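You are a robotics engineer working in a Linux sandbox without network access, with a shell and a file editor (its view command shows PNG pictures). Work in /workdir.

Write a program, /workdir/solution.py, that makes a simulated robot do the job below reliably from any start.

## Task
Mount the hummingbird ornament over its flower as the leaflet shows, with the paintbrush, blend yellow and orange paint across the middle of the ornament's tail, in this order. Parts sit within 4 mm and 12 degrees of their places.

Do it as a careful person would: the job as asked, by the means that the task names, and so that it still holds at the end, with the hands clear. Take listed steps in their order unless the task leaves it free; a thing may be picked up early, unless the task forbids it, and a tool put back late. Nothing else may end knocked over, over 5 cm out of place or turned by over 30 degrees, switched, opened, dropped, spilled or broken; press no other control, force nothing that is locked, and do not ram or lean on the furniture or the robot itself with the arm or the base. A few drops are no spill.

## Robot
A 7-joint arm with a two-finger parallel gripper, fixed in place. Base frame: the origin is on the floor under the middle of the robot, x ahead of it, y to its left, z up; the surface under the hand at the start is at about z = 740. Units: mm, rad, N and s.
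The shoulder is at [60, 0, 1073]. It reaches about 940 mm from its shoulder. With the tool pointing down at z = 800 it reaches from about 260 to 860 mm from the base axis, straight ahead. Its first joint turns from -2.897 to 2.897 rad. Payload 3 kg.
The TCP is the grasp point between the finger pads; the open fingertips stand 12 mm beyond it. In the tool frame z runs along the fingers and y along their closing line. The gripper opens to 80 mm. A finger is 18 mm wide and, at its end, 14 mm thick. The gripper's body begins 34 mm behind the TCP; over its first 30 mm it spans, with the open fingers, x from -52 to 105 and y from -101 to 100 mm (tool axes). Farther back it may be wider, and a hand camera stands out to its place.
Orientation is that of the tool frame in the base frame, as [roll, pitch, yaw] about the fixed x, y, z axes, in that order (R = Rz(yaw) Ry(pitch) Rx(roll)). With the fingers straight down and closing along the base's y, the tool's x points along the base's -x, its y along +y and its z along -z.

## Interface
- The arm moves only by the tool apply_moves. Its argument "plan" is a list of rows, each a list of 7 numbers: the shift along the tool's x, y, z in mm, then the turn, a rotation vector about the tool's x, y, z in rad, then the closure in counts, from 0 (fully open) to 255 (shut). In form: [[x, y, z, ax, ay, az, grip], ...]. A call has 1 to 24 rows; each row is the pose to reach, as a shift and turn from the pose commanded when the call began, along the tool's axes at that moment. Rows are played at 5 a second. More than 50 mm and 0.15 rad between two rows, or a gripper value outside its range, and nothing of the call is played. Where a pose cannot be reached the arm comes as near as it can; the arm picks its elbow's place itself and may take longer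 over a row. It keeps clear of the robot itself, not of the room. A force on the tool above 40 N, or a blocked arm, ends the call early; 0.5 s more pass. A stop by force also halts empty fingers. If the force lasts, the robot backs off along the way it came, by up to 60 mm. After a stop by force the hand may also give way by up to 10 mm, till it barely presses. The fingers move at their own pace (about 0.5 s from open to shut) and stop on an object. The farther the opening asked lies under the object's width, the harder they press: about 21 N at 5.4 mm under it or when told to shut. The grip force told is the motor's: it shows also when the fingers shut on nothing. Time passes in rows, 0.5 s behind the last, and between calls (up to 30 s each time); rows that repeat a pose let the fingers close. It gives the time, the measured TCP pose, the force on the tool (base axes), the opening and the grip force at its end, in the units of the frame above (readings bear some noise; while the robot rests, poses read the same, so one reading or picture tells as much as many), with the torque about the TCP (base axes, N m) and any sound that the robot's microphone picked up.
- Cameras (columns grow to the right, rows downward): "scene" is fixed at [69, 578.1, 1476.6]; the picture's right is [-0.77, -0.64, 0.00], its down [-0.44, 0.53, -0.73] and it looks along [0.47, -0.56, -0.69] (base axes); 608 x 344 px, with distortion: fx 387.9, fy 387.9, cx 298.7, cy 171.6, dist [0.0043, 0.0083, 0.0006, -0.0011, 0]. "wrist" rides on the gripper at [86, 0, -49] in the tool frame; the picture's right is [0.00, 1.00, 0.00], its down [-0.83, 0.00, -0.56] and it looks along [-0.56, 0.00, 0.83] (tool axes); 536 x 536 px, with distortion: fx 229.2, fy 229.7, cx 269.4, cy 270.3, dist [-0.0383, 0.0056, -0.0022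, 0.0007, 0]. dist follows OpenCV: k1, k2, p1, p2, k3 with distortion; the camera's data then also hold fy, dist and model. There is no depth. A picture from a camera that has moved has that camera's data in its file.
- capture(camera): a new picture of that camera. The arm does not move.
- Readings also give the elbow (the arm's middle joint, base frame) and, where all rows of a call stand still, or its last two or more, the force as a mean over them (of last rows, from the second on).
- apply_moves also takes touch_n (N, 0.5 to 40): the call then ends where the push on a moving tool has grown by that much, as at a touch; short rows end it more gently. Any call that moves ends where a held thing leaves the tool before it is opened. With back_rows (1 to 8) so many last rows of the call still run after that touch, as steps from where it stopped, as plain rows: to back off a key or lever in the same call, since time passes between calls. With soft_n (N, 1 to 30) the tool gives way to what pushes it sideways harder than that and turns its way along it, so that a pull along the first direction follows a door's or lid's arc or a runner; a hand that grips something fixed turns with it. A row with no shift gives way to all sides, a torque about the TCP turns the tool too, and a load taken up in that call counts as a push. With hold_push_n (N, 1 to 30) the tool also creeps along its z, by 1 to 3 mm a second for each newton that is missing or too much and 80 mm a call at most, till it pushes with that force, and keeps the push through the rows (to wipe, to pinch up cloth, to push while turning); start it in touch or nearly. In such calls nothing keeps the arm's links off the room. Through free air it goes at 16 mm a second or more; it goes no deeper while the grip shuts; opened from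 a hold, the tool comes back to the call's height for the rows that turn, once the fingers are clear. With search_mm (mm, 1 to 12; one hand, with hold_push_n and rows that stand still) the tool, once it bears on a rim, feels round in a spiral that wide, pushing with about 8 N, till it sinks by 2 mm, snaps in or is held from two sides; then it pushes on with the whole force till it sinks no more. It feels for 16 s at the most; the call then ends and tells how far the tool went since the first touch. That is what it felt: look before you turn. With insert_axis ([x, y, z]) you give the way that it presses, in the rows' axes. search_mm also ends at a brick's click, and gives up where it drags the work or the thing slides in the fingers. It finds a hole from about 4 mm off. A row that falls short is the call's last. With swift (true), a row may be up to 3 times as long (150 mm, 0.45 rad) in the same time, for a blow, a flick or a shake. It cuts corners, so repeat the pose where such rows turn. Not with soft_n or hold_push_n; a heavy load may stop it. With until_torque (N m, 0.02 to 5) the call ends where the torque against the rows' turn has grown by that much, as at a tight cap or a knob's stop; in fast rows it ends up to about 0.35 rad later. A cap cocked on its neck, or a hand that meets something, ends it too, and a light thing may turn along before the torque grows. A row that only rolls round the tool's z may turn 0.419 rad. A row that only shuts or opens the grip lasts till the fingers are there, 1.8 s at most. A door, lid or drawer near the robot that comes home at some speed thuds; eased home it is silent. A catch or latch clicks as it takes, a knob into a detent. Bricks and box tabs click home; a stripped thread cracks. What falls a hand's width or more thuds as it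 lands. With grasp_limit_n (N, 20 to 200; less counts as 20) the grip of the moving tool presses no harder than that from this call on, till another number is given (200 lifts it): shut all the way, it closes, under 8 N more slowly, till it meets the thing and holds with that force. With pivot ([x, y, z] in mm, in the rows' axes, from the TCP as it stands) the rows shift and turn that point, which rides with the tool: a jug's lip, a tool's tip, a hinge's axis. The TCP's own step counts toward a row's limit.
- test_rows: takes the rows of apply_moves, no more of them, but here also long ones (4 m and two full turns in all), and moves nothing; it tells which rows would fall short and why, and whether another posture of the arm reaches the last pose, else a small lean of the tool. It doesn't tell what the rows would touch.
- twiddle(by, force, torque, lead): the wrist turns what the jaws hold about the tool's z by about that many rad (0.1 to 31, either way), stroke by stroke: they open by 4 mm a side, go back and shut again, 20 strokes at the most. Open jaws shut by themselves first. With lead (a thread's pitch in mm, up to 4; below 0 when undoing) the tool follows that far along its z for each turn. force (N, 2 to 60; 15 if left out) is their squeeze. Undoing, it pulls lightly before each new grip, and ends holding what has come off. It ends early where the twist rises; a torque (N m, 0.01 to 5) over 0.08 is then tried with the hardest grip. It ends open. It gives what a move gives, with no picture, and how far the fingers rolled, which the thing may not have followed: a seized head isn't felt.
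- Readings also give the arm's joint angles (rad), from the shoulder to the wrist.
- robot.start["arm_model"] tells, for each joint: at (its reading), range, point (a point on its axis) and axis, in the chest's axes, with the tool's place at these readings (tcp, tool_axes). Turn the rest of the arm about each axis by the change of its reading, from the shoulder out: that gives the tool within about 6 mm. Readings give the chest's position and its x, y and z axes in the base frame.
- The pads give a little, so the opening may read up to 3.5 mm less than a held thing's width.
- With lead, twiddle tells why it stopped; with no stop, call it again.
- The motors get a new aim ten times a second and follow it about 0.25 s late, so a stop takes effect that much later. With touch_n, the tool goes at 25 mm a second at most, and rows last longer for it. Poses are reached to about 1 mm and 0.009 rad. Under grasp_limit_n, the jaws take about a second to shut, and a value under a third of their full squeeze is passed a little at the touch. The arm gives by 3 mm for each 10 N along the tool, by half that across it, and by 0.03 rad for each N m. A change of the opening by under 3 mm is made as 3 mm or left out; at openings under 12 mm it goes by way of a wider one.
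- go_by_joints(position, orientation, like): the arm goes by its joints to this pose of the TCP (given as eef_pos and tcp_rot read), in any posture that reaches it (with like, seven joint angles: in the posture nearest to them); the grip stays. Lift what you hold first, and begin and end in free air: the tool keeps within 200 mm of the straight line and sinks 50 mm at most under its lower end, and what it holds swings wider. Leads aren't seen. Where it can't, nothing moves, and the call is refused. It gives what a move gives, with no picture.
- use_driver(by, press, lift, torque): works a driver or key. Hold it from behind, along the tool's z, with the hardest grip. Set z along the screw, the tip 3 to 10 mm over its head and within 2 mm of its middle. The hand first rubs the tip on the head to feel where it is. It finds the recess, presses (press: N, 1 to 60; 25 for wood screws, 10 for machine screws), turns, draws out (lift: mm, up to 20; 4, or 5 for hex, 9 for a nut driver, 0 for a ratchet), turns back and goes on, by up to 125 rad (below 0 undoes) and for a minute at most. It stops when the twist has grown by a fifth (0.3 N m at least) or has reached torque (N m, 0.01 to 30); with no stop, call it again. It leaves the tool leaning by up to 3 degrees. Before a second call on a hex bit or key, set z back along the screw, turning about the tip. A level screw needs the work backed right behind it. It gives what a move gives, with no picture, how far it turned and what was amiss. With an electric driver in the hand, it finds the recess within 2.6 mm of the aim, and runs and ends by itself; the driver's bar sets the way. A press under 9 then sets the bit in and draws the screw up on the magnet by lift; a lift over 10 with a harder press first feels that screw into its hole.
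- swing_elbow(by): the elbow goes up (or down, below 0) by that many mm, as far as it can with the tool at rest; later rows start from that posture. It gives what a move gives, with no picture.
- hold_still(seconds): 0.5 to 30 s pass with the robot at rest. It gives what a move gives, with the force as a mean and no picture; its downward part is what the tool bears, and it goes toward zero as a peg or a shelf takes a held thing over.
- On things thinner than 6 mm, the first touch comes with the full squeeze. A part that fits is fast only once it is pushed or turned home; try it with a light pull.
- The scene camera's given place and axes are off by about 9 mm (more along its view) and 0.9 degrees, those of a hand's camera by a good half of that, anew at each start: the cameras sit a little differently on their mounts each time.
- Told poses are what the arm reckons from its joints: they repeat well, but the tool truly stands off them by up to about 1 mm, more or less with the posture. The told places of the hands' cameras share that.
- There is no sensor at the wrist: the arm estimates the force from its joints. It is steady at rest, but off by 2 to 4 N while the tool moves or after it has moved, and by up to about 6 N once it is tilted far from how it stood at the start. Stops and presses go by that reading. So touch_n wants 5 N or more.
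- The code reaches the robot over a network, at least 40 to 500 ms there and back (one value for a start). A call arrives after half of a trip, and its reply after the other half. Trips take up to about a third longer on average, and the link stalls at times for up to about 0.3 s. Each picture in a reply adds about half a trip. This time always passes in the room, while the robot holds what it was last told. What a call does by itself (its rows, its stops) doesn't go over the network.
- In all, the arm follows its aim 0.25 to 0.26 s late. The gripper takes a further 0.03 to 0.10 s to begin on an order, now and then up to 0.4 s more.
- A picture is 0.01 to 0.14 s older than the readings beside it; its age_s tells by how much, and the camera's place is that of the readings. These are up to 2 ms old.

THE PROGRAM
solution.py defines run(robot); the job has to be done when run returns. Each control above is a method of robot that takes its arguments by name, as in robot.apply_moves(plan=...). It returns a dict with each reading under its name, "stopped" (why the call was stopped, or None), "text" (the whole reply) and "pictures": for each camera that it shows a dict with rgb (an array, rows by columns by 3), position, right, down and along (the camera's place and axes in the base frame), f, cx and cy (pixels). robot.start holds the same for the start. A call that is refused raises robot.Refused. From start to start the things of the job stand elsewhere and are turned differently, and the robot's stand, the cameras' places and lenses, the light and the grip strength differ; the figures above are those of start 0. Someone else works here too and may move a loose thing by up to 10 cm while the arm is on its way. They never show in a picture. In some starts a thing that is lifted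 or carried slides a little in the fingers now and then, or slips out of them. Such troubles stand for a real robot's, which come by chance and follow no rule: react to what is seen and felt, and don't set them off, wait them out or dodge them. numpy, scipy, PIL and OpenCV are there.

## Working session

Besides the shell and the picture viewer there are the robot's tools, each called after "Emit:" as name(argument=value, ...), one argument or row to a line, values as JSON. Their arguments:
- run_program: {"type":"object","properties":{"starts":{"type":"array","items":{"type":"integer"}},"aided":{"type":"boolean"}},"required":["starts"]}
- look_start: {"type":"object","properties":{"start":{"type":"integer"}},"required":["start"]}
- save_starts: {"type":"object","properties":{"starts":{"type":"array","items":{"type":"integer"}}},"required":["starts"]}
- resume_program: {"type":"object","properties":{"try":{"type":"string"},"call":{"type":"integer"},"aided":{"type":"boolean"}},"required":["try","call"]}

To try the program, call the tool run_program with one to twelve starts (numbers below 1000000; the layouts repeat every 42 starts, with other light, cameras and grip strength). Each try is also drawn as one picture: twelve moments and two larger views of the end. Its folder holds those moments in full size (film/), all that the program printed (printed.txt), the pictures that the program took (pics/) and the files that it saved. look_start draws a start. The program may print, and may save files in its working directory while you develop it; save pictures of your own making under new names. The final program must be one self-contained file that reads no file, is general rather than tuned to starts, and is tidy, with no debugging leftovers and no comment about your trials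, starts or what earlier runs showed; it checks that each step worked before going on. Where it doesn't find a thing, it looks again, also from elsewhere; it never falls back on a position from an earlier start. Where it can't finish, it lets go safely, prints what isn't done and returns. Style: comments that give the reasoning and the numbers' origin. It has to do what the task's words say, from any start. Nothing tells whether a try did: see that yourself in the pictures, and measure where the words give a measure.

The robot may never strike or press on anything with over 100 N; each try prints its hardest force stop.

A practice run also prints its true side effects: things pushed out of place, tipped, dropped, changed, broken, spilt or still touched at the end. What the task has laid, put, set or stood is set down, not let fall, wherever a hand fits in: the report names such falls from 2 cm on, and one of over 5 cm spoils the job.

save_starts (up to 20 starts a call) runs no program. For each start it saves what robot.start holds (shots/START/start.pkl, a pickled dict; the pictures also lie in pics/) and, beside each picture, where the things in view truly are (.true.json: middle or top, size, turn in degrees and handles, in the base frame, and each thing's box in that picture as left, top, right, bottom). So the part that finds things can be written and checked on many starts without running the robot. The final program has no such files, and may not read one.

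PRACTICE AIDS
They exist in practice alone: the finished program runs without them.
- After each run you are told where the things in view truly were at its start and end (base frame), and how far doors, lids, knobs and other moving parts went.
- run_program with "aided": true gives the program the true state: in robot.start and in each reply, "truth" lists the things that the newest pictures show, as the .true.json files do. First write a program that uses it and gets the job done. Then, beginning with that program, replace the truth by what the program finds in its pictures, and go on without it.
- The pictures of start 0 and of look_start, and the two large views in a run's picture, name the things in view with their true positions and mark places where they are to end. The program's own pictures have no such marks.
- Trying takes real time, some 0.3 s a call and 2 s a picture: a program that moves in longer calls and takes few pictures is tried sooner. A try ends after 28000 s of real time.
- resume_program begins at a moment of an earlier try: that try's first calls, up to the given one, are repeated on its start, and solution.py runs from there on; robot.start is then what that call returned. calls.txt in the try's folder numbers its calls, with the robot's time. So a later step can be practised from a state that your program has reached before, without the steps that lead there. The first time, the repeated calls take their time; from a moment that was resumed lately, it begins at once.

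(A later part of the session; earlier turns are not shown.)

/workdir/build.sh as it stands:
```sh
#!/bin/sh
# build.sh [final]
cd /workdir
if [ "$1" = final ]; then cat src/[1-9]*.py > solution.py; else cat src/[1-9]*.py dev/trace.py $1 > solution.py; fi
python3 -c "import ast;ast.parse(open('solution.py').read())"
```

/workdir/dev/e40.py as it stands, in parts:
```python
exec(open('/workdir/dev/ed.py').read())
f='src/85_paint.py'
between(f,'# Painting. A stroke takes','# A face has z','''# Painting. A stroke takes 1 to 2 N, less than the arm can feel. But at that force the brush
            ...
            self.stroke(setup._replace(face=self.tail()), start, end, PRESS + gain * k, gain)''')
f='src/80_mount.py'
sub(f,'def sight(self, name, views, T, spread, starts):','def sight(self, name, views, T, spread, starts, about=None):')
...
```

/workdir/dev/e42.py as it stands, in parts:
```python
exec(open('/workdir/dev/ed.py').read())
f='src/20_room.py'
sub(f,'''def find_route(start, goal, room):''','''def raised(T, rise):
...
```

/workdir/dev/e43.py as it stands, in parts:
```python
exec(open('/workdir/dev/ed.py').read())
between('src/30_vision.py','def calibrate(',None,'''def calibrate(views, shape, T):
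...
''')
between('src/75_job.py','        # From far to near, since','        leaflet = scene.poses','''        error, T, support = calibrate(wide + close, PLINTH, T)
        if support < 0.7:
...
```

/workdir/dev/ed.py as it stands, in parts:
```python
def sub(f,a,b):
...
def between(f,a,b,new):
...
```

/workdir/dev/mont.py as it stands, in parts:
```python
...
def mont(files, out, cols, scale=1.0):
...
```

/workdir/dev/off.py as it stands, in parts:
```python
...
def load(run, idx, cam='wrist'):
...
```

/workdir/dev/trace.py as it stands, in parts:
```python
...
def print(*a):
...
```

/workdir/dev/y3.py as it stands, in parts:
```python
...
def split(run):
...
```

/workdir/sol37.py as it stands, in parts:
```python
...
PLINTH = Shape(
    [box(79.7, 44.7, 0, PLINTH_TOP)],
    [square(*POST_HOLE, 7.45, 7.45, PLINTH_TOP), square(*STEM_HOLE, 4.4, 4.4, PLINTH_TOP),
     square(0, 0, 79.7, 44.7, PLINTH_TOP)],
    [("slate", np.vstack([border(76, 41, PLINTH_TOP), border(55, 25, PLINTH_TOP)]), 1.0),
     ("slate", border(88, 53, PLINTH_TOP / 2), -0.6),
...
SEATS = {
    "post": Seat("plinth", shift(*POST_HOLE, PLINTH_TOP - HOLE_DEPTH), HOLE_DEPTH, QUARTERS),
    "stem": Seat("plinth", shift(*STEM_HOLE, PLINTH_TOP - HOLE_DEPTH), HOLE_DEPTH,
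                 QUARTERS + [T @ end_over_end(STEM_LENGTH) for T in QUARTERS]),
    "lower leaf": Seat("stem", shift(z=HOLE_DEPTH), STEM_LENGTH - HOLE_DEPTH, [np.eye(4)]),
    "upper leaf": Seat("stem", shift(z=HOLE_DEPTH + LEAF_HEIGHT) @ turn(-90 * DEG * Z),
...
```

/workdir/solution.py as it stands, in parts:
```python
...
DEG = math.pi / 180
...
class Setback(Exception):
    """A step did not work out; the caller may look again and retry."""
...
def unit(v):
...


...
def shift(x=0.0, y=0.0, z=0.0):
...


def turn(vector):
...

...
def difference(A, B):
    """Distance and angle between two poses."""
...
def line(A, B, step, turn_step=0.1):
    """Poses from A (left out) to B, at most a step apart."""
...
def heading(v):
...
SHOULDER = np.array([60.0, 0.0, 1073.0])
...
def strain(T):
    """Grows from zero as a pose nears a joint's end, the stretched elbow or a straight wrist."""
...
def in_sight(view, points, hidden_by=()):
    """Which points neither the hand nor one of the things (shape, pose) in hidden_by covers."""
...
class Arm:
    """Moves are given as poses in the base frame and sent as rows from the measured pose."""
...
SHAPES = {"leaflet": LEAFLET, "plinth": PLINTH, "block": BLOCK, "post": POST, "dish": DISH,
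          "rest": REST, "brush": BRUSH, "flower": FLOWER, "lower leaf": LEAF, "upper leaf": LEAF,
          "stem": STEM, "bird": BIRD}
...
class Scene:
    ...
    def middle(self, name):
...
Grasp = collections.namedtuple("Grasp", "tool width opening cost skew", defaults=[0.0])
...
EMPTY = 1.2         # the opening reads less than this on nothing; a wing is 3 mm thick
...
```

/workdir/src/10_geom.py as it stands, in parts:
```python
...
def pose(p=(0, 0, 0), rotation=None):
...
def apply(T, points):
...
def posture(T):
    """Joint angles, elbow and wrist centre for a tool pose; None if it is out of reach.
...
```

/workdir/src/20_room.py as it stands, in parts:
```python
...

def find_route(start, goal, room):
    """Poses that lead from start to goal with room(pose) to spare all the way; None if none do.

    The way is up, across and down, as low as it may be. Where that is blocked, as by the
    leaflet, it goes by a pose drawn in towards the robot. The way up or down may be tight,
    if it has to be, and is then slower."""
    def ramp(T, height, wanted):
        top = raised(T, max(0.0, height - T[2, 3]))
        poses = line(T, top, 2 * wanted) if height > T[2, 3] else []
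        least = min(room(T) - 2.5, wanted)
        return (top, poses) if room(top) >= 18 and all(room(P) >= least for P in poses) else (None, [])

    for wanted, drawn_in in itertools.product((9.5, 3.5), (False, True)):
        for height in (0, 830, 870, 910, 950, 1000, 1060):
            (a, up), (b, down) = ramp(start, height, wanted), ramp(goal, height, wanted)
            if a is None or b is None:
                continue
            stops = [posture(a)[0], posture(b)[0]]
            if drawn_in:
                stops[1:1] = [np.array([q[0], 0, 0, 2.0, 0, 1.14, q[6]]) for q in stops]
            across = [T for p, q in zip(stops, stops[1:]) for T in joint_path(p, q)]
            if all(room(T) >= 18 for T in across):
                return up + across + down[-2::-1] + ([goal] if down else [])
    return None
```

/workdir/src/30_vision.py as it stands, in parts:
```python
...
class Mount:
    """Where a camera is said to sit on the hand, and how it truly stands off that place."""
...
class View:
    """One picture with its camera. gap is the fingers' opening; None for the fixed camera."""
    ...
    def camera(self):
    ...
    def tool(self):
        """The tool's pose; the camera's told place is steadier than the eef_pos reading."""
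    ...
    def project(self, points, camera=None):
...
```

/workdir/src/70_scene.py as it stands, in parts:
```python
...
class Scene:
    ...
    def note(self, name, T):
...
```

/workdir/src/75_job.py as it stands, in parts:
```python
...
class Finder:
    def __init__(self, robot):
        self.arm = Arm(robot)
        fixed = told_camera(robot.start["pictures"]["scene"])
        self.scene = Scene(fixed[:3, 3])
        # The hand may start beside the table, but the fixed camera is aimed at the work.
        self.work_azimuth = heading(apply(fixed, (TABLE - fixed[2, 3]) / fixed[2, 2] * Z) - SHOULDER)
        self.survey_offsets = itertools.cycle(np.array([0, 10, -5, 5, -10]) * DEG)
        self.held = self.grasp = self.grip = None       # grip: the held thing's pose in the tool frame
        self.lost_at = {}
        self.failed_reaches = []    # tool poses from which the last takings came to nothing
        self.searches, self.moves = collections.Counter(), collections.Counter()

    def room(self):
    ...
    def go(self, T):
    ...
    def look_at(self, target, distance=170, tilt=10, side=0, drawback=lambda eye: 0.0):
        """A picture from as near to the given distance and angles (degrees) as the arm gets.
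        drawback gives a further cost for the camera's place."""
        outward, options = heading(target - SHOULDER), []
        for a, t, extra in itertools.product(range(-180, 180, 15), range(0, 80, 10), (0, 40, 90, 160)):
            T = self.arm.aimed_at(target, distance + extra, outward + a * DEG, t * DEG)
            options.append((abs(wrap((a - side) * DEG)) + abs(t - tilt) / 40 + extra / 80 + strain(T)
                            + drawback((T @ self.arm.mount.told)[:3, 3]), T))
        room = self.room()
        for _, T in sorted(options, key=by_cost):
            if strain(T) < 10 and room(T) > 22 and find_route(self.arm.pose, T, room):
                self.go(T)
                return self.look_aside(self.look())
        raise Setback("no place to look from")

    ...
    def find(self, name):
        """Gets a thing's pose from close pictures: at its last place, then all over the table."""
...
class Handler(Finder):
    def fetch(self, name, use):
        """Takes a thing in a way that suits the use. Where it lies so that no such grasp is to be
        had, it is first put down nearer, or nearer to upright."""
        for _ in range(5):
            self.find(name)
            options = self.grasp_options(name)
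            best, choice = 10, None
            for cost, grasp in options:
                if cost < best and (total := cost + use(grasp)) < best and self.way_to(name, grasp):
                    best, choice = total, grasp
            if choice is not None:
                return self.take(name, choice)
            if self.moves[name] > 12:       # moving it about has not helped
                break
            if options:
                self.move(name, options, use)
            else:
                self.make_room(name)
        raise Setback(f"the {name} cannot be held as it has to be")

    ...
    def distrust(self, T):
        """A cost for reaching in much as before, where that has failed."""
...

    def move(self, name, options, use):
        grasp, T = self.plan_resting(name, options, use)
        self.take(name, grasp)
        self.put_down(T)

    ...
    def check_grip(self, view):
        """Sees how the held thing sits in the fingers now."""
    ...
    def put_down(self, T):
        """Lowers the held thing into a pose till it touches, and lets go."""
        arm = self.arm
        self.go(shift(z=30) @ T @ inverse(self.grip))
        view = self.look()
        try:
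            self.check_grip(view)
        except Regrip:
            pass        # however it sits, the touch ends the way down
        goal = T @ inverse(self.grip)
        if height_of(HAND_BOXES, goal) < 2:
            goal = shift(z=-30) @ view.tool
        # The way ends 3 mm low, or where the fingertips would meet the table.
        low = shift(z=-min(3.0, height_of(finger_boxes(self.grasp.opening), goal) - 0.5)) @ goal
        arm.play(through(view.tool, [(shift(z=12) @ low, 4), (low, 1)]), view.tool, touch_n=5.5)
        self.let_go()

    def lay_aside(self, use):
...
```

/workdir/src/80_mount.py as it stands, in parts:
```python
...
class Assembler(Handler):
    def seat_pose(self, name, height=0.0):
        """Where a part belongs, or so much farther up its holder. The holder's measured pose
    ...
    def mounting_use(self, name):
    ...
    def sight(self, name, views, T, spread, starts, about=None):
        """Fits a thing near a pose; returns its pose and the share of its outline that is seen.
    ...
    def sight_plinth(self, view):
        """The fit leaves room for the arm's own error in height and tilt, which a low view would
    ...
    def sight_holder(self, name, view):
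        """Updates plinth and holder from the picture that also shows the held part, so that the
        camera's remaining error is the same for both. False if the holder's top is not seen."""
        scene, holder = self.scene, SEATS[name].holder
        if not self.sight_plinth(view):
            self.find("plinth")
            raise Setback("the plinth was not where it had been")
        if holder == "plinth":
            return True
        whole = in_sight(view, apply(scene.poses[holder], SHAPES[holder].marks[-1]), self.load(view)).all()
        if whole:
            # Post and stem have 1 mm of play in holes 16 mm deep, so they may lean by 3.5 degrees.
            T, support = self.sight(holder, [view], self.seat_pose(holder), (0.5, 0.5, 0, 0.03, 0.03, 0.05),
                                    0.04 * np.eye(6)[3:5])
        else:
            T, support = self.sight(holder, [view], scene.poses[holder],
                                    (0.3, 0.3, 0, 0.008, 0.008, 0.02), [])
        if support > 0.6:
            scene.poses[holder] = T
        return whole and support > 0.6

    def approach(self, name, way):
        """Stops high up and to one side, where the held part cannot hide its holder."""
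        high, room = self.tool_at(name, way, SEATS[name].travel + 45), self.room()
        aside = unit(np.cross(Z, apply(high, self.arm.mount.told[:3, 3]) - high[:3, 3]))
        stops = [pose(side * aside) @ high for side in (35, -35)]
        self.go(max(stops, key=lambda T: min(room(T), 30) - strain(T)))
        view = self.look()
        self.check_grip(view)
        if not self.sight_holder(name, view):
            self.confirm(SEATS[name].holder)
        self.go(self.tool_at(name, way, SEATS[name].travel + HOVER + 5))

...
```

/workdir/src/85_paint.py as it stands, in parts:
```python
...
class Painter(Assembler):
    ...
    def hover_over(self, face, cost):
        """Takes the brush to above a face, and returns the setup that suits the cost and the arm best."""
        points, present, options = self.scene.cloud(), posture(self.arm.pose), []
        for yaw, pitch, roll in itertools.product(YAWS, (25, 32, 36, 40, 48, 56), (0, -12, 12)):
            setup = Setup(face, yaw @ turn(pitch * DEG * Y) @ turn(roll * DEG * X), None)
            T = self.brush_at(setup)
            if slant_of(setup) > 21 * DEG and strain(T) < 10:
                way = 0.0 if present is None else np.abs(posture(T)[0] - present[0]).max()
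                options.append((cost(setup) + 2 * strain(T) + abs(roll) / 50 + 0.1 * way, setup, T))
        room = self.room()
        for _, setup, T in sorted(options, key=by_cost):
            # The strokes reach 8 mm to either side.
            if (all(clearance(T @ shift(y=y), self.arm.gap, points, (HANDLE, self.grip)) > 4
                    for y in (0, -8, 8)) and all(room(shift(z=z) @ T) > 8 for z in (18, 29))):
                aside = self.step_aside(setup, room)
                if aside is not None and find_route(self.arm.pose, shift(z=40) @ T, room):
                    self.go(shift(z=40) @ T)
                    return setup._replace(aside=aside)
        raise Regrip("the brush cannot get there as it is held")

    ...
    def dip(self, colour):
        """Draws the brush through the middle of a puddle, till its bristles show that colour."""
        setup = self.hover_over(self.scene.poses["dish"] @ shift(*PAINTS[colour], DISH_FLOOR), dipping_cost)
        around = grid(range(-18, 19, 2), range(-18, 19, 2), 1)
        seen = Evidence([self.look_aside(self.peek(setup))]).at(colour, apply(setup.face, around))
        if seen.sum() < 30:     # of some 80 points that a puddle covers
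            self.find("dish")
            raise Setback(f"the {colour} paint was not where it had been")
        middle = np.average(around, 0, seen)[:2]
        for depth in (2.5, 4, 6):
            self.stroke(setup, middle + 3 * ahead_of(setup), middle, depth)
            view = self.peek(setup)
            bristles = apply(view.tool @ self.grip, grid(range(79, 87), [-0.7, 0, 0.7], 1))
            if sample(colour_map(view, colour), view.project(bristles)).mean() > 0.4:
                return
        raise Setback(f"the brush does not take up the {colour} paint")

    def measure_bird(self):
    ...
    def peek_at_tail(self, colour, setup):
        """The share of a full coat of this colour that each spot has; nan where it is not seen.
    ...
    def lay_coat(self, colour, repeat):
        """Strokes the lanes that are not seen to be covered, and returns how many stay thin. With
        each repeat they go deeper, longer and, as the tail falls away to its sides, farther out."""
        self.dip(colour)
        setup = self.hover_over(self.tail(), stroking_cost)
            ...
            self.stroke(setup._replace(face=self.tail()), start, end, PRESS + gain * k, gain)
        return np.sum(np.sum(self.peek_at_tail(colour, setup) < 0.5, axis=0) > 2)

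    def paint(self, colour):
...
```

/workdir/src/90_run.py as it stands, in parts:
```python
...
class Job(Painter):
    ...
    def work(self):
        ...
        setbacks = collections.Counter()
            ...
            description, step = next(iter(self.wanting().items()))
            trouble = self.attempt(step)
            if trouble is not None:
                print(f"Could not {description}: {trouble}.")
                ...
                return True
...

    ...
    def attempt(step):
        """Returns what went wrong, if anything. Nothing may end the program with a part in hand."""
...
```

```bash
cd /workdir; ./build.sh final; grep -n "" runs/040_start4224/trace.txt | sed -n '/found bird/,$p' | cut -c1-220 | head -50; echo ------; sed -n '/insert bird/,$p' runs/040_start4227/trace.txt | cut -c1-220 | head -50
```

```text
70:found bird p54 [127.0, 760.0, 763.0] tilt 39 truth d[0.9, -0.5, -0.2] yaw-160.0 tilt39 z[694.0, 831.0]
71:  take bird #147 at [4.0, -23.0, 48.5] z [0.34, 0.71, -0.62] y [0.0, 0.66, 0.75]
72:    #154 1 {'grasp_limit_n': 25.0} -> z790.9 gap5.2 F[-0.1, -1.6, 4.9] 
73:  PUT DOWN bird #155 [256.2, 498.53, 742.65] [-56.3, -33.4, 124.7]
74:    grip p57 q0.84 [-0.6, 0.5] -0.1 truth d[0.5, 0.4, -0.1] yaw123.0 tilt53 z[714.0, 860.0]
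75:    #158 18 {'touch_n': 5.5} -> z786.3 gap3.2 F[-0.8, -1.7, -0.1] stopped in row 18: the force on the tool changed by as much as was ask
76:found bird p59 [223.0, 501.0, 758.0] tilt 51 truth d[0.5, 0.7, -0.4] yaw127.0 tilt51 z[685.0, 830.0]
77:  take bird #164 at [4.0, -23.0, 48.5] z [0.94, 0.26, -0.23] y [0.0, 0.66, 0.75]
78:    #171 1 {'grasp_limit_n': 25.0} -> z785.7 gap3.5 F[0.5, 1.6, -1.1] 
79:  insert bird #172 [(np.float64(2.0), 0)]
80:    grip p62 q0.82 [1.2, -2.7] 0.6 truth d[2.0, 1.3, 0.3] yaw90.0 tilt1 z[876.0, 945.0]
81:    PLINTH False [0.0, 0.0, 0.0] [0.0, 0.0, -0.0]
82:found plinth p65 [410.0, 685.0, 750.0] tilt 0 truth d[0.7, -0.4, -0.4] yaw90.0 tilt0 z[740.0, 760.0]
83:Could not mount the bird: the plinth was not where it had been.
84:  insert bird #182 [(np.float64(2.0), 0)]
85:    grip p66 q0.83 [0.1, 0.0] 0.0 truth d[1.0, 0.2, 0.9] yaw90.0 tilt1 z[877.0, 945.0]
86:    PLINTH False [0.0, 0.0, 0.0] [0.0, 0.0, -0.0]
87:found plinth p69 [409.0, 685.0, 750.0] tilt 0 truth d[0.3, -0.2, -0.4] yaw90.0 tilt0 z[740.0, 760.0]
88:Could not mount the bird: the plinth was not where it had been.
89:  insert bird #194 [(np.float64(2.0), 0)]
90:    grip p70 q0.85 [0.0, 0.1] 0.0 truth d[1.6, 0.8, 0.5] yaw90.0 tilt1 z[878.0, 946.0]
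91:    PLINTH False [0.0, 0.0, 0.0] [0.0, 0.0, 0.0]
92:found plinth p73 [410.0, 684.0, 750.0] tilt 0 truth d[0.7, -0.5, -0.4] yaw90.0 tilt0 z[740.0, 760.0]
93:Could not mount the bird: the plinth was not where it had been.
94:  insert bird #207 [(np.float64(2.0), 0)]
95:    grip p74 q0.85 [0.0, 0.1] 0.1 truth d[1.0, 1.2, 0.8] yaw90.0 tilt1 z[877.0, 945.0]
96:    PLINTH False [0.0, -0.0, 0.0] [0.0, 0.0, -0.0]
97:found plinth p77 [409.0, 685.0, 750.0] tilt 0 truth d[-0.2, -0.3, -0.4] yaw90.0 tilt0 z[740.0, 760.0]
98:Could not mount the bird: the plinth was not where it had been.
99:  insert bird #218 [(np.float64(2.0), 0)]
100:    grip p78 q0.84 [-0.0, 0.1] -0.0 truth d[1.9, 0.9, 0.1] yaw90.0 tilt1 z[877.0, 945.0]
101:    PLINTH False [0.0, 0.0, 0.0] [0.0, 0.0, 0.0]
102:found plinth p81 [410.0, 684.0, 750.0] tilt 0 truth d[0.8, -0.6, -0.4] yaw90.0 tilt0 z[740.0, 760.0]
103:Could not mount the bird: the plinth was not where it had been.
104:  insert bird #227 [(np.float64(2.0), 0)]
105:    grip p82 q0.84 [0.1, -0.0] 0.1 truth d[1.0, 0.6, 0.4] yaw90.0 tilt0 z[878.0, 946.0]
106:    PLINTH False [0.0, 0.0, 0.0] [0.0, 0.0, -0.0]
107:found plinth p85 [410.0, 685.0, 750.0] tilt 0 truth d[0.6, -0.4, -0.4] yaw90.0 tilt0 z[740.0, 760.0]
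108:Could not mount the bird: the plinth was not where it had been.
109:  insert bird #238 [(np.float64(2.0), 0)]
110:    grip p86 q0.84 [-0.0, -0.0] -0.2 truth d[1.8, 1.0, 1.1] yaw90.0 tilt1 z[877.0, 945.0]
111:    PLINTH False [0.0, -0.0, 0.0] [0.0, 0.0, -0.0]
112:found plinth p89 [410.0, 684.0, 750.0] tilt 0 truth d[0.9, -0.5, -0.4] yaw90.0 tilt0 z[740.0, 760.0]
113:Could not mount the bird: the plinth was not where it had been.
114:  insert bird #248 [(np.float64(2.0), 0)]
115:    grip p90 q0.84 [0.0, 0.0] -0.0 truth d[1.6, 0.3, 1.2] yaw90.0 tilt1 z[877.0, 945.0]
116:    PLINTH False [0.0, -0.0, 0.0] [0.0, 0.0, 0.0]
117:found plinth p93 [410.0, 684.0, 750.0] tilt 0 truth d[0.9, -0.6, -0.4] yaw90.0 tilt0 z[740.0, 760.0]
118:Could not mount the bird: the plinth was not where it had been.
119:  insert bird #260 [(np.float64(2.0), 0)]
------
  insert bird #186 [(0.5, 0)]
    grip p68 q0.86 [0.3, -0.3] -1.9 truth d[0.5, 0.6, 0.2] yaw61.0 tilt0 z[879.0, 946.0]
    sight post p68 0.91 [-0.09, -0.06, 0.0] [0.0, -0.2, -1.0] 
    grip p69 q0.88 [0.4, -0.3] -0.4 truth d[0.6, 0.8, 0.8] yaw63.0 tilt0 z[851.0, 918.0]
    sight post p69 0.94 [-0.21, 0.07, 0.0] [-0.0, -0.1, -0.1] 
    grip p70 q0.89 [0.1, -0.0] -0.2 truth d[0.2, 0.3, 0.7] yaw64.0 tilt0 z[846.0, 913.0]
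    sight post p70 0.95 [-0.21, -0.01, 0.0] [-0.1, -0.3, 0.1] 
    try #193 [0.0, 0.0, 0.0] IN
    home at -0.8 F6.9
    straightened [0.4, -0.0, 0.0]
    sight bird p71 0.81 [-0.26, 0.39, -0.47] [-0.0, -0.3, 0.4] truth d[0.4, 0.4, 0.6] yaw65.0 tilt0 z[816.0, 882.0]
      off 1.3 0.5
PAINT yellow # 198
    sight bird p72 0.83 [-0.23, 0.25, -0.39] [-0.1, -0.5, 0.5] truth d[0.3, 0.2, 0.7] yaw65.0 tilt0 z[816.0, 882.0]
      off 1.3 0.7
    sight flower p73 0.82 [0.16, 0.08, 0.12] [0.1, 0.7, -0.5] truth d[-0.6, -0.6, 0.7] yaw63.0 tilt0 z[800.0, 830.0]
      off 0.1 0.9
    sight upper leaf p74 0.82 [-0.08, 0.16, 0.59] [-1.3, 3.1, -2.3] truth d[-1.0, -0.7, 1.2] yaw-27.0 tilt5 z[770.0, 787.0]
      off 0.5 4.1
    sight lower leaf p75 1.04 [-0.01, 0.15, 0.09] [-0.2, 0.2, 1.1] truth d[0.0, -0.9, 0.7] yaw63.0 tilt0 z[760.0, 773.0]
      off 0.5 1.1
Could not paint the tail yellow: no place to look from.
PAINT yellow # 204
    sight bird p76 0.83 [0.1, -0.43, -0.68] [-0.4, -0.4, 1.7] truth d[0.3, 0.4, 0.3] yaw65.0 tilt0 z[816.0, 882.0]
      off 1.0 1.7
    sight flower p77 0.85 [0.23, 0.08, 0.27] [0.5, 1.0, 0.0] truth d[-0.6, -0.3, 0.8] yaw63.0 tilt0 z[800.0, 830.0]
      off 0.3 1.1
    sight upper leaf p78 0.82 [-0.09, 0.2, 1.04] [-1.7, 2.9, -3.3] truth d[-1.4, -0.8, 1.7] yaw-27.0 tilt5 z[770.0, 787.0]
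      off 0.0 4.7
Could not paint the tail yellow: no place to look from.
    #209 7 {'touch_n': 10} -> z913.5 gap18.4 F[0.2, 2.7, -1.0]  OUT OF REACH
PAINT yellow # 209
    sight bird p79 0.86 [0.62, -0.45, -0.4] [-0.4, -0.9, 2.5] truth d[0.6, 0.8, 0.7] yaw65.0 tilt0 z[816.0, 882.0]
      off 0.8 2.7
    sight flower p80 0.90 [0.26, 0.17, 0.28] [0.4, 1.7, -0.5] truth d[-0.6, -0.2, 0.8] yaw63.0 tilt0 z[800.0, 830.0]
      off 0.3 1.8
    sight upper leaf p81 0.86 [-0.14, 0.2, 0.21] [-1.9, 2.6, -1.5] truth d[-1.1, -0.3, 0.9] yaw-27.0 tilt5 z[770.0, 787.0]
      off 0.7 3.5
Could not paint the tail yellow: no place to look from.
PAINT yellow # 214
    sight bird p82 0.87 [0.32, -0.15, -0.74] [-0.4, -0.7, 1.7] truth d[-0.3, 0.7, 0.3] yaw65.0 tilt0 z[816.0, 882.0]
      off 1.2 1.9
    sight flower p83 0.89 [0.19, 0.27, 0.31] [0.7, 0.6, 0.8] truth d[-1.0, -0.3, 0.8] yaw63.0 tilt0 z[800.0, 830.0]
      off 0.3 1.2
    sight upper leaf p84 0.81 [-0.43, 0.16, 0.27] [-2.1, 2.1, -1.9] truth d[-1.7, -0.1, 1.2] yaw-27.0 tilt5 z[770.0, 787.0]
      off 0.5 3.5
Could not paint the tail yellow: no place to look from.
PAINT yellow # 219
    sight bird p85 0.85 [0.03, 0.18, -1.13] [-0.1, -0.4, 2.2] truth d[0.2, 0.7, -0.1] yaw65.0 tilt0 z[816.0, 882.0]
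      off 1.6 2.3
```

```bash
cd /workdir; python - <<'E'
import pickle,sys,cv2,numpy as np
sys.path.insert(0,'dev')
from off import *
from mont import mont
L=pickle.load(open('runs/040_start4224/log.pkl','rb'))
ims=[]
for i in (62,66):
    l=L[i]; m=Mount(l['told']); m.error=l['error']; m.calibrated=True
    v=View(l['pic'],m,l['last']['finger_gap']); im=v.rgb[...,::-1].copy()
    for q in v.project(apply(l['poses']['plinth'],PLINTH.cloud)): cv2.circle(im,tuple(np.round(q).astype(int)),1,(0,0,255),-1)
    print(i,v.camera[:3,3].round(),v.camera[:3,2].round(2),v.tool[:3,2].round(2)); ims+= [v.rgb[...,::-1].copy(),im]
mont(ims[:2],'/tmp/t.png',2)
L=pickle.load(open('runs/040_start4227/log.pkl','rb'))
for i in range(70,len(L)):
    l=L[i]; T=pose(l['last']['eef_pos'],Rotation.from_euler('xyz',l['last']['tcp_rot']).as_matrix()); p=posture(T)
    print(i,l['n'],l['last']['eef_pos'],T[:3,2].round(2),None if p is None else p[0].round(2),np.round(l['last']['joint angles'],2))
E
cat src/30_vision.py | sed -n 1,259p
```

```text
62 [415. 566. 888.] [0.18 0.97 0.16] [-0.26  0.94 -0.22]
66 [413. 569. 888.] [0.19 0.97 0.17] [-0.26  0.94 -0.22]
70 192 [749.9, 92.7, 894.2] [-0.39  0.72 -0.57] [-0.09  1.07  0.    0.95  0.77  1.72 -1.12] [-0.24  1.09  0.3   0.97  0.54  1.66 -1.04]
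71 198 [765.9, 60.2, 884.7] [-0.4   0.72 -0.56] None [-0.38  1.5   1.04  0.47 -0.19  1.86 -0.83]
72 199 [765.9, 60.2, 884.7] [-0.4   0.72 -0.56] None [-0.38  1.5   1.04  0.47 -0.19  1.86 -0.83]
73 200 [765.9, 60.2, 884.7] [-0.4   0.72 -0.56] None [-0.38  1.5   1.04  0.47 -0.19  1.86 -0.83]
74 201 [765.9, 60.2, 884.7] [-0.4   0.72 -0.56] None [-0.38  1.5   1.04  0.47 -0.19  1.86 -0.83]
75 202 [765.9, 60.2, 884.7] [-0.4   0.72 -0.56] None [-0.38  1.5   1.04  0.47 -0.19  1.86 -0.83]
76 205 [773.2, 60.7, 910.6] [-0.38  0.73 -0.57] None [-0.35  1.44  0.93  0.45 -0.06  1.86 -0.86]
77 206 [773.2, 60.7, 910.6] [-0.38  0.73 -0.57] None [-0.35  1.44  0.93  0.45 -0.06  1.86 -0.86]
78 207 [773.2, 60.7, 910.6] [-0.38  0.73 -0.57] None [-0.35  1.44  0.93  0.45 -0.06  1.86 -0.86]
79 210 [773.1, 61.0, 913.5] [-0.38  0.73 -0.57] None [-0.35  1.44  0.93  0.45 -0.06  1.86 -0.85]
80 211 [773.1, 61.0, 913.5] [-0.38  0.73 -0.57] None [-0.35  1.44  0.93  0.45 -0.06  1.86 -0.85]
81 212 [773.1, 61.0, 913.5] [-0.38  0.73 -0.57] None [-0.35  1.44  0.93  0.45 -0.06  1.86 -0.85]
82 215 [778.1, 61.2, 938.6] [-0.36  0.73 -0.59] None [-0.38  1.36  0.88  0.54 -0.    1.82 -0.87]
83 216 [778.1, 61.2, 938.6] [-0.36  0.73 -0.59] None [-0.38  1.36  0.88  0.54 -0.    1.82 -0.87]
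84 217 [778.1, 61.2, 938.6] [-0.36  0.73 -0.59] None [-0.38  1.36  0.88  0.54 -0.    1.82 -0.87]
85 220 [781.9, 61.6, 964.0] [-0.34  0.73 -0.59] None [-0.37  1.34  0.89  0.52  0.01  1.83 -0.87]
86 221 [781.9, 61.6, 964.0] [-0.34  0.73 -0.59] None [-0.37  1.34  0.89  0.52  0.01  1.83 -0.87]
87 224 [784.7, 62.2, 988.2] [-0.32  0.73 -0.6 ] None [-0.38  1.3   0.89  0.53  0.02  1.83 -0.87]
88 227 [788.3, 62.1, 1013.6] [-0.3   0.73 -0.61] None [-0.4   1.25  0.9   0.57  0.03  1.8  -0.88]


# ---------------------------------------------------------------------------------------------
# Pictures
# ---------------------------------------------------------------------------------------------

FIELD = 1.9         # tangent of a cone just wider than the hand camera's view


class Mount:
    """Where a camera is said to sit on the hand, and how it truly stands off that place."""

    def __init__(self, told):
        self.told = told
        self.error = np.eye(4)
        self.calibrated = False
        self.table_colour = None


def told_camera(picture):
    axes = np.c_[picture["right"], picture["down"], picture["along"]]
    return pose(picture["position"], Rotation.from_matrix(axes).as_matrix())


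class View:
    """One picture with its camera. gap is the fingers' opening; None for the fixed camera."""

    def __init__(self, picture, mount, gap=None):
        self.rgb = np.asarray(picture["rgb"])
        self.image = cv2.GaussianBlur(self.rgb.astype(np.float32), (0, 0), 0.6)
        self.told, self.mount, self.gap = told_camera(picture), mount, gap
        self.focal = np.array([picture["f"], picture.get("fy", picture["f"])])
        self.centre = np.array([picture["cx"], picture["cy"]])
        self.dist = np.array(picture.get("dist", np.zeros(5)), float)
        self.maps = {}

    @property
    def camera(self):
        return self.told @ self.mount.error

    @property
    def tool(self):
        """The tool's pose; the camera's told place is steadier than the eef_pos reading."""
        return self.told @ inverse(self.mount.told)

    def project(self, points, camera=None):
        local = apply(inverse(self.camera if camera is None else camera), points)
        return self.distort(np.clip(local[..., :2] / np.maximum(local[..., 2:], 1.0), -FIELD, FIELD))

    def distort(self, flat):
        x, y = flat[..., 0], flat[..., 1]
        k1, k2, p1, p2, k3 = self.dist
        r = x * x + y * y
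        radial = 1 + r * (k1 + r * (k2 + r * k3))
        return np.stack([x * radial + 2 * p1 * x * y + p2 * (r + 2 * x * x),
                         y * radial + p1 * (r + 2 * y * y) + 2 * p2 * x * y],
                        -1) * self.focal + self.centre

    def silhouette(self, pieces, T):
        """1 where the pieces appear. What is behind the camera, or far beside it, is cut off."""
        mask = np.zeros(self.rgb.shape[:2], np.uint8)
        for piece in pieces:
            local = apply(inverse(self.camera) @ T, piece)
            front, back = local[local[:, 2] > 5, None], local[local[:, 2] <= 5]
            if not len(front):
                continue
            cuts = front + (back - front) * (front[..., 2:] - 5) / (front[..., 2:] - back[:, 2:])
            local = np.vstack([front[:, 0], cuts.reshape(-1, 3)])
            flat = local[:, :2] / local[:, 2:]
            if np.abs(flat).max() > FIELD:
                # Scaled up, as OpenCV's tolerance suits pixels.
                field = np.float32(100 * square(0, 0, FIELD, FIELD, 0)[:, :2])
                area, common = cv2.intersectConvexConvex(cv2.convexHull(np.float32(100 * flat)), field)
                if area <= 0:
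                    continue
                flat = common[:, 0] / 100
            cv2.fillConvexPoly(mask, cv2.convexHull(np.int32(np.round(16 * self.distort(flat)))), 1, shift=4)
        return mask

    def unhidden(self):
        """1 where the picture shows the room rather than the hand."""
        key = ("unhidden", self.mount.calibrated)
        if key not in self.maps:
            hidden = np.zeros(self.rgb.shape[:2], np.uint8)
            if self.gap is not None:
                boxes = np.array(finger_boxes(self.gap), float)
                corners = boxes[:, :1] + CORNER_BITS * (boxes[:, 1:] - boxes[:, :1])
                hidden = self.silhouette(corners, self.tool)
                # The edge of the gripper's body runs across the foot of the picture.
                edge = self.project(apply(self.tool, [(17, y, -34.5) for y in range(-60, 61, 20)]))
                rows, columns = np.ogrid[:len(hidden), :len(hidden[0])]
                hidden[rows > np.interp(columns, *edge.T)] = 1
                # An uncalibrated camera may be 10 mm off, 25 px at the fingers' distance.
                width = 5 if self.mount.calibrated else 51
                hidden = cv2.dilate(hidden, np.ones((width, width), np.uint8))
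            hidden[:3] = hidden[-3:] = hidden[:, :3] = hidden[:, -3:] = 1
            self.maps[key] = 1.0 - hidden.astype(np.float32)
        return self.maps[key]


def sample(image, pixels, method=cv2.INTER_LINEAR):
    """The image's values at pixels of any shape (..., 2); zero outside."""
    flat = np.asarray(pixels, np.float32).reshape(-1, 2)
    padded = np.resize(flat, (len(flat) // 1024 + 1, 1024, 2))      # remap wants a 2-D grid
    values = cv2.remap(image, padded, None, method).reshape((-1,) + image.shape[2:])
    return values[:len(flat)].reshape(np.shape(pixels)[:-1] + image.shape[2:])


# ---------------------------------------------------------------------------------------------
# Fitting shapes to pictures. A shape is a union of convex pieces, so its outline in a picture
# is made of the pieces' convex hulls; marks are flat openings in its top faces.
# ---------------------------------------------------------------------------------------------

def rim(pixels, points, spacing):
    """Points along the convex hull of a projected piece, with the outward normals there."""
    order = cv2.convexHull(pixels.astype(np.float32), returnPoints=False)[:, 0]
    after = np.roll(order, -1)
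    edges = pixels[after] - pixels[order]
    lengths = np.linalg.norm(edges, axis=1) + 1e-9
    ends = np.cumsum(lengths)
    along = np.arange(spacing / 2, ends[-1], spacing)
    k = np.searchsorted(ends, along)
    share = (1 - (ends[k] - along) / lengths[k])[:, None]
    normals = unit(np.c_[edges[:, 1], -edges[:, 0]])
    return (points[order[k]] * (1 - share) + points[after[k]] * share, normals[k],
            (normals, (normals * pixels[order]).sum(1)))


def contour(view, pieces, T, spacing=2.0):
    """Points of the pieces' joint silhouette (in their frame), its normals in the picture, and
    the number of each point's piece."""
    rims = [rim(view.project(apply(T, piece)), piece, spacing) for piece in pieces]
    owner = np.concatenate([np.full(len(r[0]), k) for k, r in enumerate(rims)])
    points, normals = np.vstack([r[0] for r in rims]), np.vstack([r[1] for r in rims])
    outside = view.project(apply(T, points)) + 1.5 * normals
    keep = np.ones(len(points), bool)
    for k, (_, _, (sides, offsets)) in enumerate(rims):
        keep &= (owner == k) | ((outside @ sides.T - offsets).max(1) > 0)
    return points[keep], normals[keep], owner[keep]


def in_sight(view, points, hidden_by=()):
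    """Which points neither the hand nor one of the things (shape, pose) in hidden_by covers."""
    seen = sample(view.unhidden(), view.project(points)) > 0.99
    for shape, T in hidden_by:
        seen &= ~shape.hides(T, view.camera[:3, 3], points)
    return seen


def marks_in_view(view, shape, T, spacing=2.0):
    """Points on the marks that face the camera, and their normals in the picture."""
    eye = apply(inverse(T), view.camera[:3, 3])
    rims = [rim(view.project(apply(T, mark)), mark, spacing)
            for mark in shape.marks if unit(eye - mark.mean(0))[2] > 0.15]
    return (np.vstack([np.empty((0, 3))] + [r[0] for r in rims]),
            np.vstack([np.empty((0, 2))] + [r[1] for r in rims]))


def outline(view, shape, T, hidden_by=(), spacing=2.0):
    """The points of silhouette and marks that are in sight, and their normals in the picture."""
    points, normals, owner = contour(view, shape.pieces, T, spacing)
    marks, mark_normals = marks_in_view(view, shape, T, spacing / 2)
    points = np.vstack([points[owner < shape.outlined], marks])
    normals = np.vstack([normals[owner < shape.outlined], mark_normals])
    seen = in_sight(view, apply(T, points), hidden_by)
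    return points[seen], normals[seen]


def find_edges(view, pixels, normals, reach):
    """How far along each normal the strongest nearby colour step lies, and whether there is one."""
    steps = np.arange(-reach - 1, reach + 1.01, 0.25)
    lines = pixels[:, None] + steps[:, None] * normals[:, None]
    across = (normals[:, ::-1] * (1, -1))[:, None]
    profile = sum(sample(view.image, lines + k * across, cv2.INTER_CUBIC) for k in (-0.8, 0, 0.8)) / 3
    slope = np.linalg.norm(profile[:, 4:] - profile[:, :-4], axis=2)
    steps = steps[2:-2]
    peaks = (slope[:, 2:-2] >= slope[:, 1:-3]) & (slope[:, 2:-2] > slope[:, 3:-1])
    nearness = np.exp(-0.5 * (steps[2:-2] / (0.8 * reach)) ** 2)
    best = 2 + np.argmax(np.sqrt(slope[:, 2:-2]) * peaks * nearness, axis=1)
    rows = np.arange(len(pixels))
    left, top, right = (slope[rows, best + k] for k in (-2, 0, 2))
    vertex = np.clip(0.5 * (left - right) / np.minimum(left - 2 * top + right, -1e-6), -1, 1)
    # Grain alone gives slopes of up to about 3 grey levels a pixel.
    return steps[best] + 0.5 * vertex, peaks[rows, best - 2] & (top > 4)


def twist(x):
    return shift(*x[:3]) @ turn(x[3:6])


def adjust(sightings, place, spread, reaches, x=None):
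    """Gauss-Newton fit of parameters to the edges seen, held to zero by their spread.

    sightings lists (view, shape, hidden_by); place(x) gives each one's shape and camera pose.
    Returns the parameters and the share of the outline that has an edge within a pixel."""
    spread = np.asarray(spread, float)
    free = np.flatnonzero(spread)
    x = np.zeros(len(spread)) if x is None else np.array(x, float)
    support = 0.0
    for reach in reaches:
        marks, count = [], 0
        for (view, shape, hidden_by), (T, camera) in zip(sightings, place(x)):
            points, normals = outline(view, shape, T, hidden_by)
            pixels = view.project(apply(T, points), camera)
            offsets, found = find_edges(view, pixels, normals, reach)
            marks.append((view, points[found], normals[found], ((pixels * normals).sum(1) + offsets)[found]))
            count += len(points)
        if sum(len(mark[1]) for mark in marks) < 12:
            return x, 0.0

        def misfit(x):
            return np.concatenate([(view.project(apply(T, points), camera) * normals).sum(1) - seen
                                   for (view, points, normals, seen), (T, camera) in zip(marks, place(x))])

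        residual = misfit(x)
        jacobian = np.stack([(misfit(x + 1e-4 * np.eye(len(x))[k]) - residual) / 1e-4 for k in free], 1)
        step = np.zeros(len(free))
        for _ in range(6):
            # Cauchy weights. Neighbouring points share their errors, so each counts as 1.5 px.
            weight = 1 / (1 + ((residual + jacobian @ step) / (0.25 * reach)) ** 2) / 1.5 ** 2
            step = -np.linalg.solve((jacobian.T * weight) @ jacobian + np.diag(spread[free] ** -2),
                                    (jacobian.T * weight) @ residual + x[free] / spread[free] ** 2)
        x[free] += step
        support = np.sum(np.abs(residual + jacobian @ step) < 1.0) / count
    return x, support


def fit(views, shape, T, spread, about=None, hidden_by=(), reaches=(5, 4, 3, 2, 2), start=None):
    """Refines a pose. spread: how far it may shift along and turn about the axes of `about`
    (by default the base's axes at the shape's origin); zero holds that freedom fixed.
    start is a first guess of that change."""
    about = pose(T[:3, 3]) if about is None else about
    local = inverse(about) @ T

    def place(x):
        return [(about @ twist(x) @ local, view.camera) for view in views]

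    x, support = adjust([(view, shape, hidden_by) for view in views], place, spread, reaches, start)
    return about @ twist(x) @ local, support


def calibrate(views, shape, T):
    """Fits the hand camera's true place, together with a known shape standing on the table.

    Each view also gets a small freedom of its own, for the arm's posture-dependent error. Parallel
    edges are easily taken for each other, so the fit is repeated from all round the best so far."""
    spread = [6, 6, 10, DEG, DEG, DEG] + [20, 20, 0.4, 0, 0, 0.2]
    spread += [0.3, 0.3, 0.3, 0.08 * DEG, 0.08 * DEG, 0.08 * DEG] * len(views)

    def place(x):
        return [(T @ twist(x[6:12]), view.told @ twist(x) @ twist(x[12 + 6 * k:]))
                for k, view in enumerate(views)]

    x, support = np.zeros(len(spread)), -1.0
    for nudge in np.vstack([np.zeros((2, 3)), 1.5 * np.eye(3), -1.5 * np.eye(3)]):
        start = np.r_[x[:3] + nudge, x[3:12], np.zeros(6 * len(views))]
        found = adjust([(view, shape, ()) for view in views], place, spread, (12, 9, 6, 4, 3, 2, 2), start)
        x, support = max((x, support), found, key=by_quality)
    return twist(x), T @ twist(x[6:12]), support
```

View /tmp/t.png

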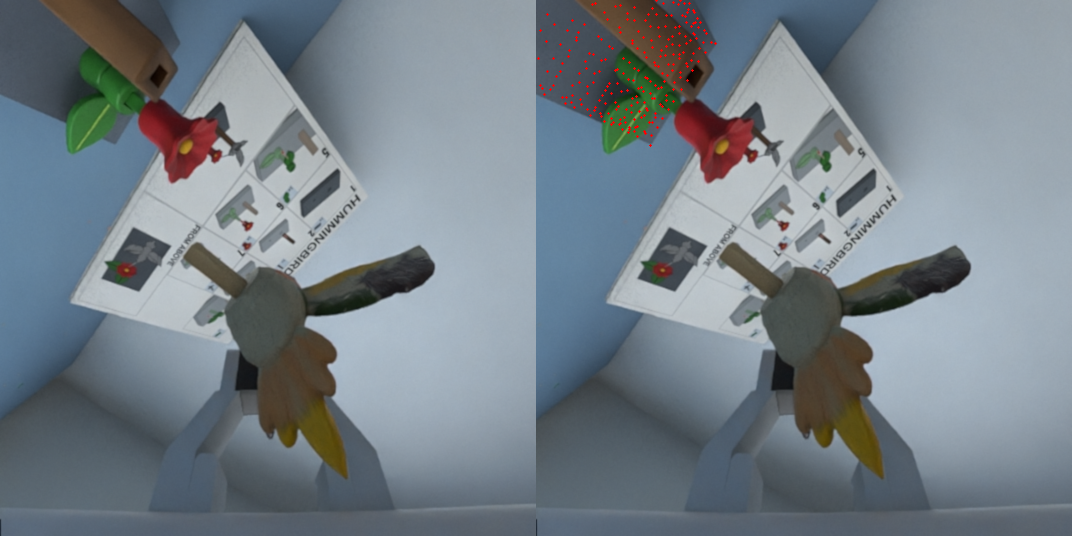

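```bash
cd /workdir; python - <<'E'
exec(open('dev/ed.py').read())
sub('src/20_room.py','''def find_route(start, goal, room):''','''def back_in_reach(T, room):
    """For a hand that has strayed past the limits planned with: a roomy pose nearby within them."""
    inward = unit((SHOULDER - T[:3, 3]) * (1, 1, 0))
    for size in (8, 16, 30, 50):
        best = max((pose(size * step) @ T @ turn(size / 200 * axis)
                    for step in (Z, inward, unit(Z + inward), unit(Z - inward))
                    for axis in (0 * Z, X, -X, Y, -Y, Z, -Z)), key=room)
        if room(best) > 8:
            return best
    return None


def find_route(start, goal, room):''')
sub('src/20_room.py','''    for wanted, drawn_in in itertools.product((9.5, 3.5), (False, True)):''','''    if posture(start) is None:
        inside = back_in_reach(start, room)
        onward = None if inside is None else find_route(inside, goal, room)
        return onward and line(start, inside, 6, 0.05) + onward
    for wanted, drawn_in in itertools.product((9.5, 3.5), (False, True)):''')
between('src/80_mount.py','        if not self.sight_plinth(view):\n            self.find("plinth")\n            raise','    def approach','''        plinth_seen, top_seen = self.sight_plinth(view), False
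        if holder != "plinth":
            top = apply(scene.poses[holder], SHAPES[holder].marks[-1])
            whole = in_sight(view, top, self.load(view)).all()
            if whole:
                # Post and stem have 1 mm of play in holes 16 mm deep, so they may lean by 3.5 degrees.
                T, support = self.sight(holder, [view], self.seat_pose(holder),
                                        (0.5, 0.5, 0, 0.03, 0.03, 0.05), 0.04 * np.eye(6)[3:5])
            else:
                T, support = self.sight(holder, [view], scene.poses[holder],
                                        (0.3, 0.3, 0, 0.008, 0.008, 0.02), [])
            # A level camera has little of the plinth in view; a plain sight of the holder then does.
            if support > (0.6 if plinth_seen else 0.75):
                scene.poses[holder], top_seen = T, whole
        if not (plinth_seen or top_seen):
            self.find("plinth")
            raise Setback("the plinth was not where it had been")
        return top_seen or holder == "plinth"

''')
sub('src/80_mount.py','''        except Regrip:
            self.lay_aside(self.mounting_use(name))
            raise
''','''        except Setback as trouble:
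            self.reconsider_hold(trouble, self.mounting_use(name))
            raise
''')
sub('src/85_paint.py','''        except Regrip:
            self.lay_aside(self.painting_use)
            raise
''','''        except Setback as trouble:
            self.reconsider_hold(trouble, self.painting_use)
            raise
''')
sub('src/75_job.py','''        self.failed_reaches = []    # tool poses from which the last takings came to nothing
        self.searches, self.moves = collections.Counter(), collections.Counter()
''','''        # What has failed is remembered, so that the next attempt differs.
        self.failed_reaches = []    # tool poses in the base frame
        self.failed_holds = collections.defaultdict(list)       # by thing: tool poses in its frame
        self.searches, self.moves = collections.Counter(), collections.Counter()
        self.setbacks = 0           # of the present step
''')
sub('src/75_job.py','''        outward, options = heading(target - SHOULDER), []
''','''        outward, options = heading(target - SHOULDER), []
        side += (0, 20, -20, 40, -40)[self.setbacks // 2 % 5]
''')
sub('src/75_job.py','''            for cost, grasp in options:
                if cost < best and (total''','''            for cost, grasp in options:
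                cost += 0.8 * max(0, self.failures_with(name, grasp) - 1)       # one may be chance
                if cost < best and (total''')
sub('src/75_job.py','''    def move(self, name, options, use):''','''    def failures_with(self, name, grasp):
        """How often the use of a thing has failed when it was held much like this."""
        gaps = [difference(grasp.tool, failed) for failed in self.failed_holds[name]]
        return sum(distance < 12 and angle < 25 * DEG for distance, angle in gaps)

    def reconsider_hold(self, trouble, use):
        """Lays the thing aside if the hold on it is spoilt, or fails not for the first time."""
        if self.held is not None and self.arm.gap >= EMPTY:
            self.failed_holds[self.held].append(self.grasp.tool)
            if isinstance(trouble, Regrip) or self.failures_with(self.held, self.grasp) > 1:
                self.lay_aside(use)

    def move(self, name, options, use):''')
sub('src/90_run.py','''            trouble = self.attempt(step)
''','''            self.setbacks = setbacks[description]
            trouble = self.attempt(step)
''')
sub('src/85_paint.py','''                options.append((cost(setup) + 2 * strain(T) + abs(roll) / 50 + 0.1 * way, setup, T))''','''                options.append((cost(setup) + 2 * (strain(T) + self.distrust(T)) + abs(roll) / 50 + 0.1 * way,
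                                setup, T))''')
sub('src/85_paint.py','''                    self.go(shift(z=40) @ T)
                    return setup''','''                    self.failed_reaches.append(T)       # till it is known to have served
                    self.go(shift(z=40) @ T)
                    return setup''')
sub('src/85_paint.py','''view.project(bristles)).mean() > 0.4:
                return
''','''view.project(bristles)).mean() > 0.4:
                self.failed_reaches.pop()
                return
''')
sub('src/85_paint.py','''        return np.sum(np.sum(self.peek_at_tail(colour, setup) < 0.5, axis=0) > 2)
''','''        thin = np.sum(self.peek_at_tail(colour, setup) < 0.5, axis=0) > 2
        self.failed_reaches.pop()
        return thin.sum()
''')
E
./build.sh final; awk 'length>110' solution.py; cd dev; cat > z8.py <<'E'
from off import *
import pickle,time
def job_at(run,i):
    l=pickle.load(open(f'/workdir/runs/{run}/log.pkl','rb'))[i]
    j=Job.__new__(Job); j.arm=Arm.__new__(Arm); j.arm.reading=l['last']; m=j.arm.mount=Mount(l['told']); m.error=l['error']; m.calibrated=True; m.table_colour=l['colour']
    j.scene=Scene(np.array([0,0,3000.])); j.scene.poses=dict(l['poses']); j.scene.fixtures=l['fixtures']; j.scene.mounted=list(l['mounted']); j.scene.table=ConvexHull(l['table'])
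    j.held,j.grip=l['held'],l['grip']; j.grasp=l['extra'].get('grasp') and Grasp(*l['extra']['grasp']); j.brush_home=None; j.failed_reaches=[]; j.failed_holds=collections.defaultdict(list); j.moves=collections.Counter(); j.searches=collections.Counter(); j.setbacks=0; j.lost_at={}
    return j,View(l['pic'],m,l['last']['finger_gap'])
if __name__=='__main__':
    for i in (62,66,70):
        j,v=job_at('040_start4224',i); j.find=lambda n: print('find')
        j.check_grip(v)
        s=j.sight; j.sight=lambda *a,**k: (lambda r:(print('  ',a[0],round(r[1],2)),r)[1])(s(*a,**k))
        print(i,j.sight_holder('bird',v))
    for i in (71,76,88):
        j,v=job_at('040_start4227',i); t=time.time(); room=j.room(); B=back_in_reach(j.arm.pose,room); print(i,np.round(difference(B,j.arm.pose),2),round(room(B),1),(B-j.arm.pose)[:3,3].round(),round(time.time()-t,2))
        j.go=lambda T: print('  go',len(find_route(j.arm.pose,T,room))); j.look=lambda: v
        j.look_at(j.scene.middle('bird'),130,10,0); print(round(time.time()-t,2))
E
python z8.py
```

```text
   plinth 0.56
   post 0.62
findTraceback (most recent call last):
  File "/workdir/dev/z8.py", line 14, in <module>
    print(i,j.sight_holder('bird',v))
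            ~~~~~~~~~~~~~~^^^^^^^^^^
  File "/workdir/solution.py", line 2115, in sight_holder
    raise Setback("the plinth was not where it had been")
solution.Setback: the plinth was not where it had been
```

```bash
cd /workdir/dev; cat > z9.py <<'E'
from z8 import *
import multiprocessing as mp
def one(run):
    L=pickle.load(open(f'/workdir/runs/{run}/log.pkl','rb')); rng=np.random.default_rng(1); out=[]
    for i,l in enumerate(L):
        if l['tag'][:6]=='insert' and l['held'] and i%2==0:
            j,v=job_at(run,i); name=l['held']; h=SEATS[name].holder; P=j.scene.poses['plinth']
            row=[]
            for d in (0,rng.uniform(8,25),rng.uniform(25,100)):
                a=rng.uniform(0,6.28); j.scene.note('plinth',shift(d*math.cos(a),d*math.sin(a))@P)
                s=j.sight('plinth',[v],j.scene.poses['plinth'],(2,2,0.5,0.003,0.003,0.03),4*np.eye(6)[:2])[1]
                t=np.nan if h=='plinth' else j.sight(h,[v],j.seat_pose(h),(0.5,0.5,0,0.03,0.03,0.05),0.04*np.eye(6)[3:5])[1]
                row+=[s,t]
            out.append(row)
    return out
if __name__=='__main__':
    runs=[r.split('/')[-2] for r in glob.glob('/workdir/runs/040_*/log.pkl')]
    A=np.vstack(mp.Pool(2).map(one,runs)); np.set_printoptions(precision=2,suppress=True)
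    print(len(A)); print(np.nanpercentile(A,[0,5,25,50,75,95,100],axis=0))
    for k in (0,2,4):
        print(k,'plinth>.6',(A[:,k]>.6).sum(),'rescued',((A[:,k]<=.6)&(A[:,k]>.45)&(A[:,k+1]>.55)).sum())
E
time python z9.py
```

```text
76
[[0.54 0.04 0.04 0.04 0.04 0.04]
 [0.54 0.04 0.06 0.04 0.04 0.04]
 [0.93 0.75 0.17 0.16 0.1  0.04]
 [0.99 0.9  0.31 0.3  0.15 0.04]
 [1.02 0.97 0.48 0.4  0.28 0.23]
 [1.04 1.02 0.67 0.58 0.51 0.5 ]
 [1.04 1.04 0.78 0.7  0.88 0.59]]
0 plinth>.6 66 rescued 10
2 plinth>.6 11 rescued 0
4 plinth>.6 1 rescued 0
real	0m50.527s
user	1m37.547s
sys	0m1.805s
```

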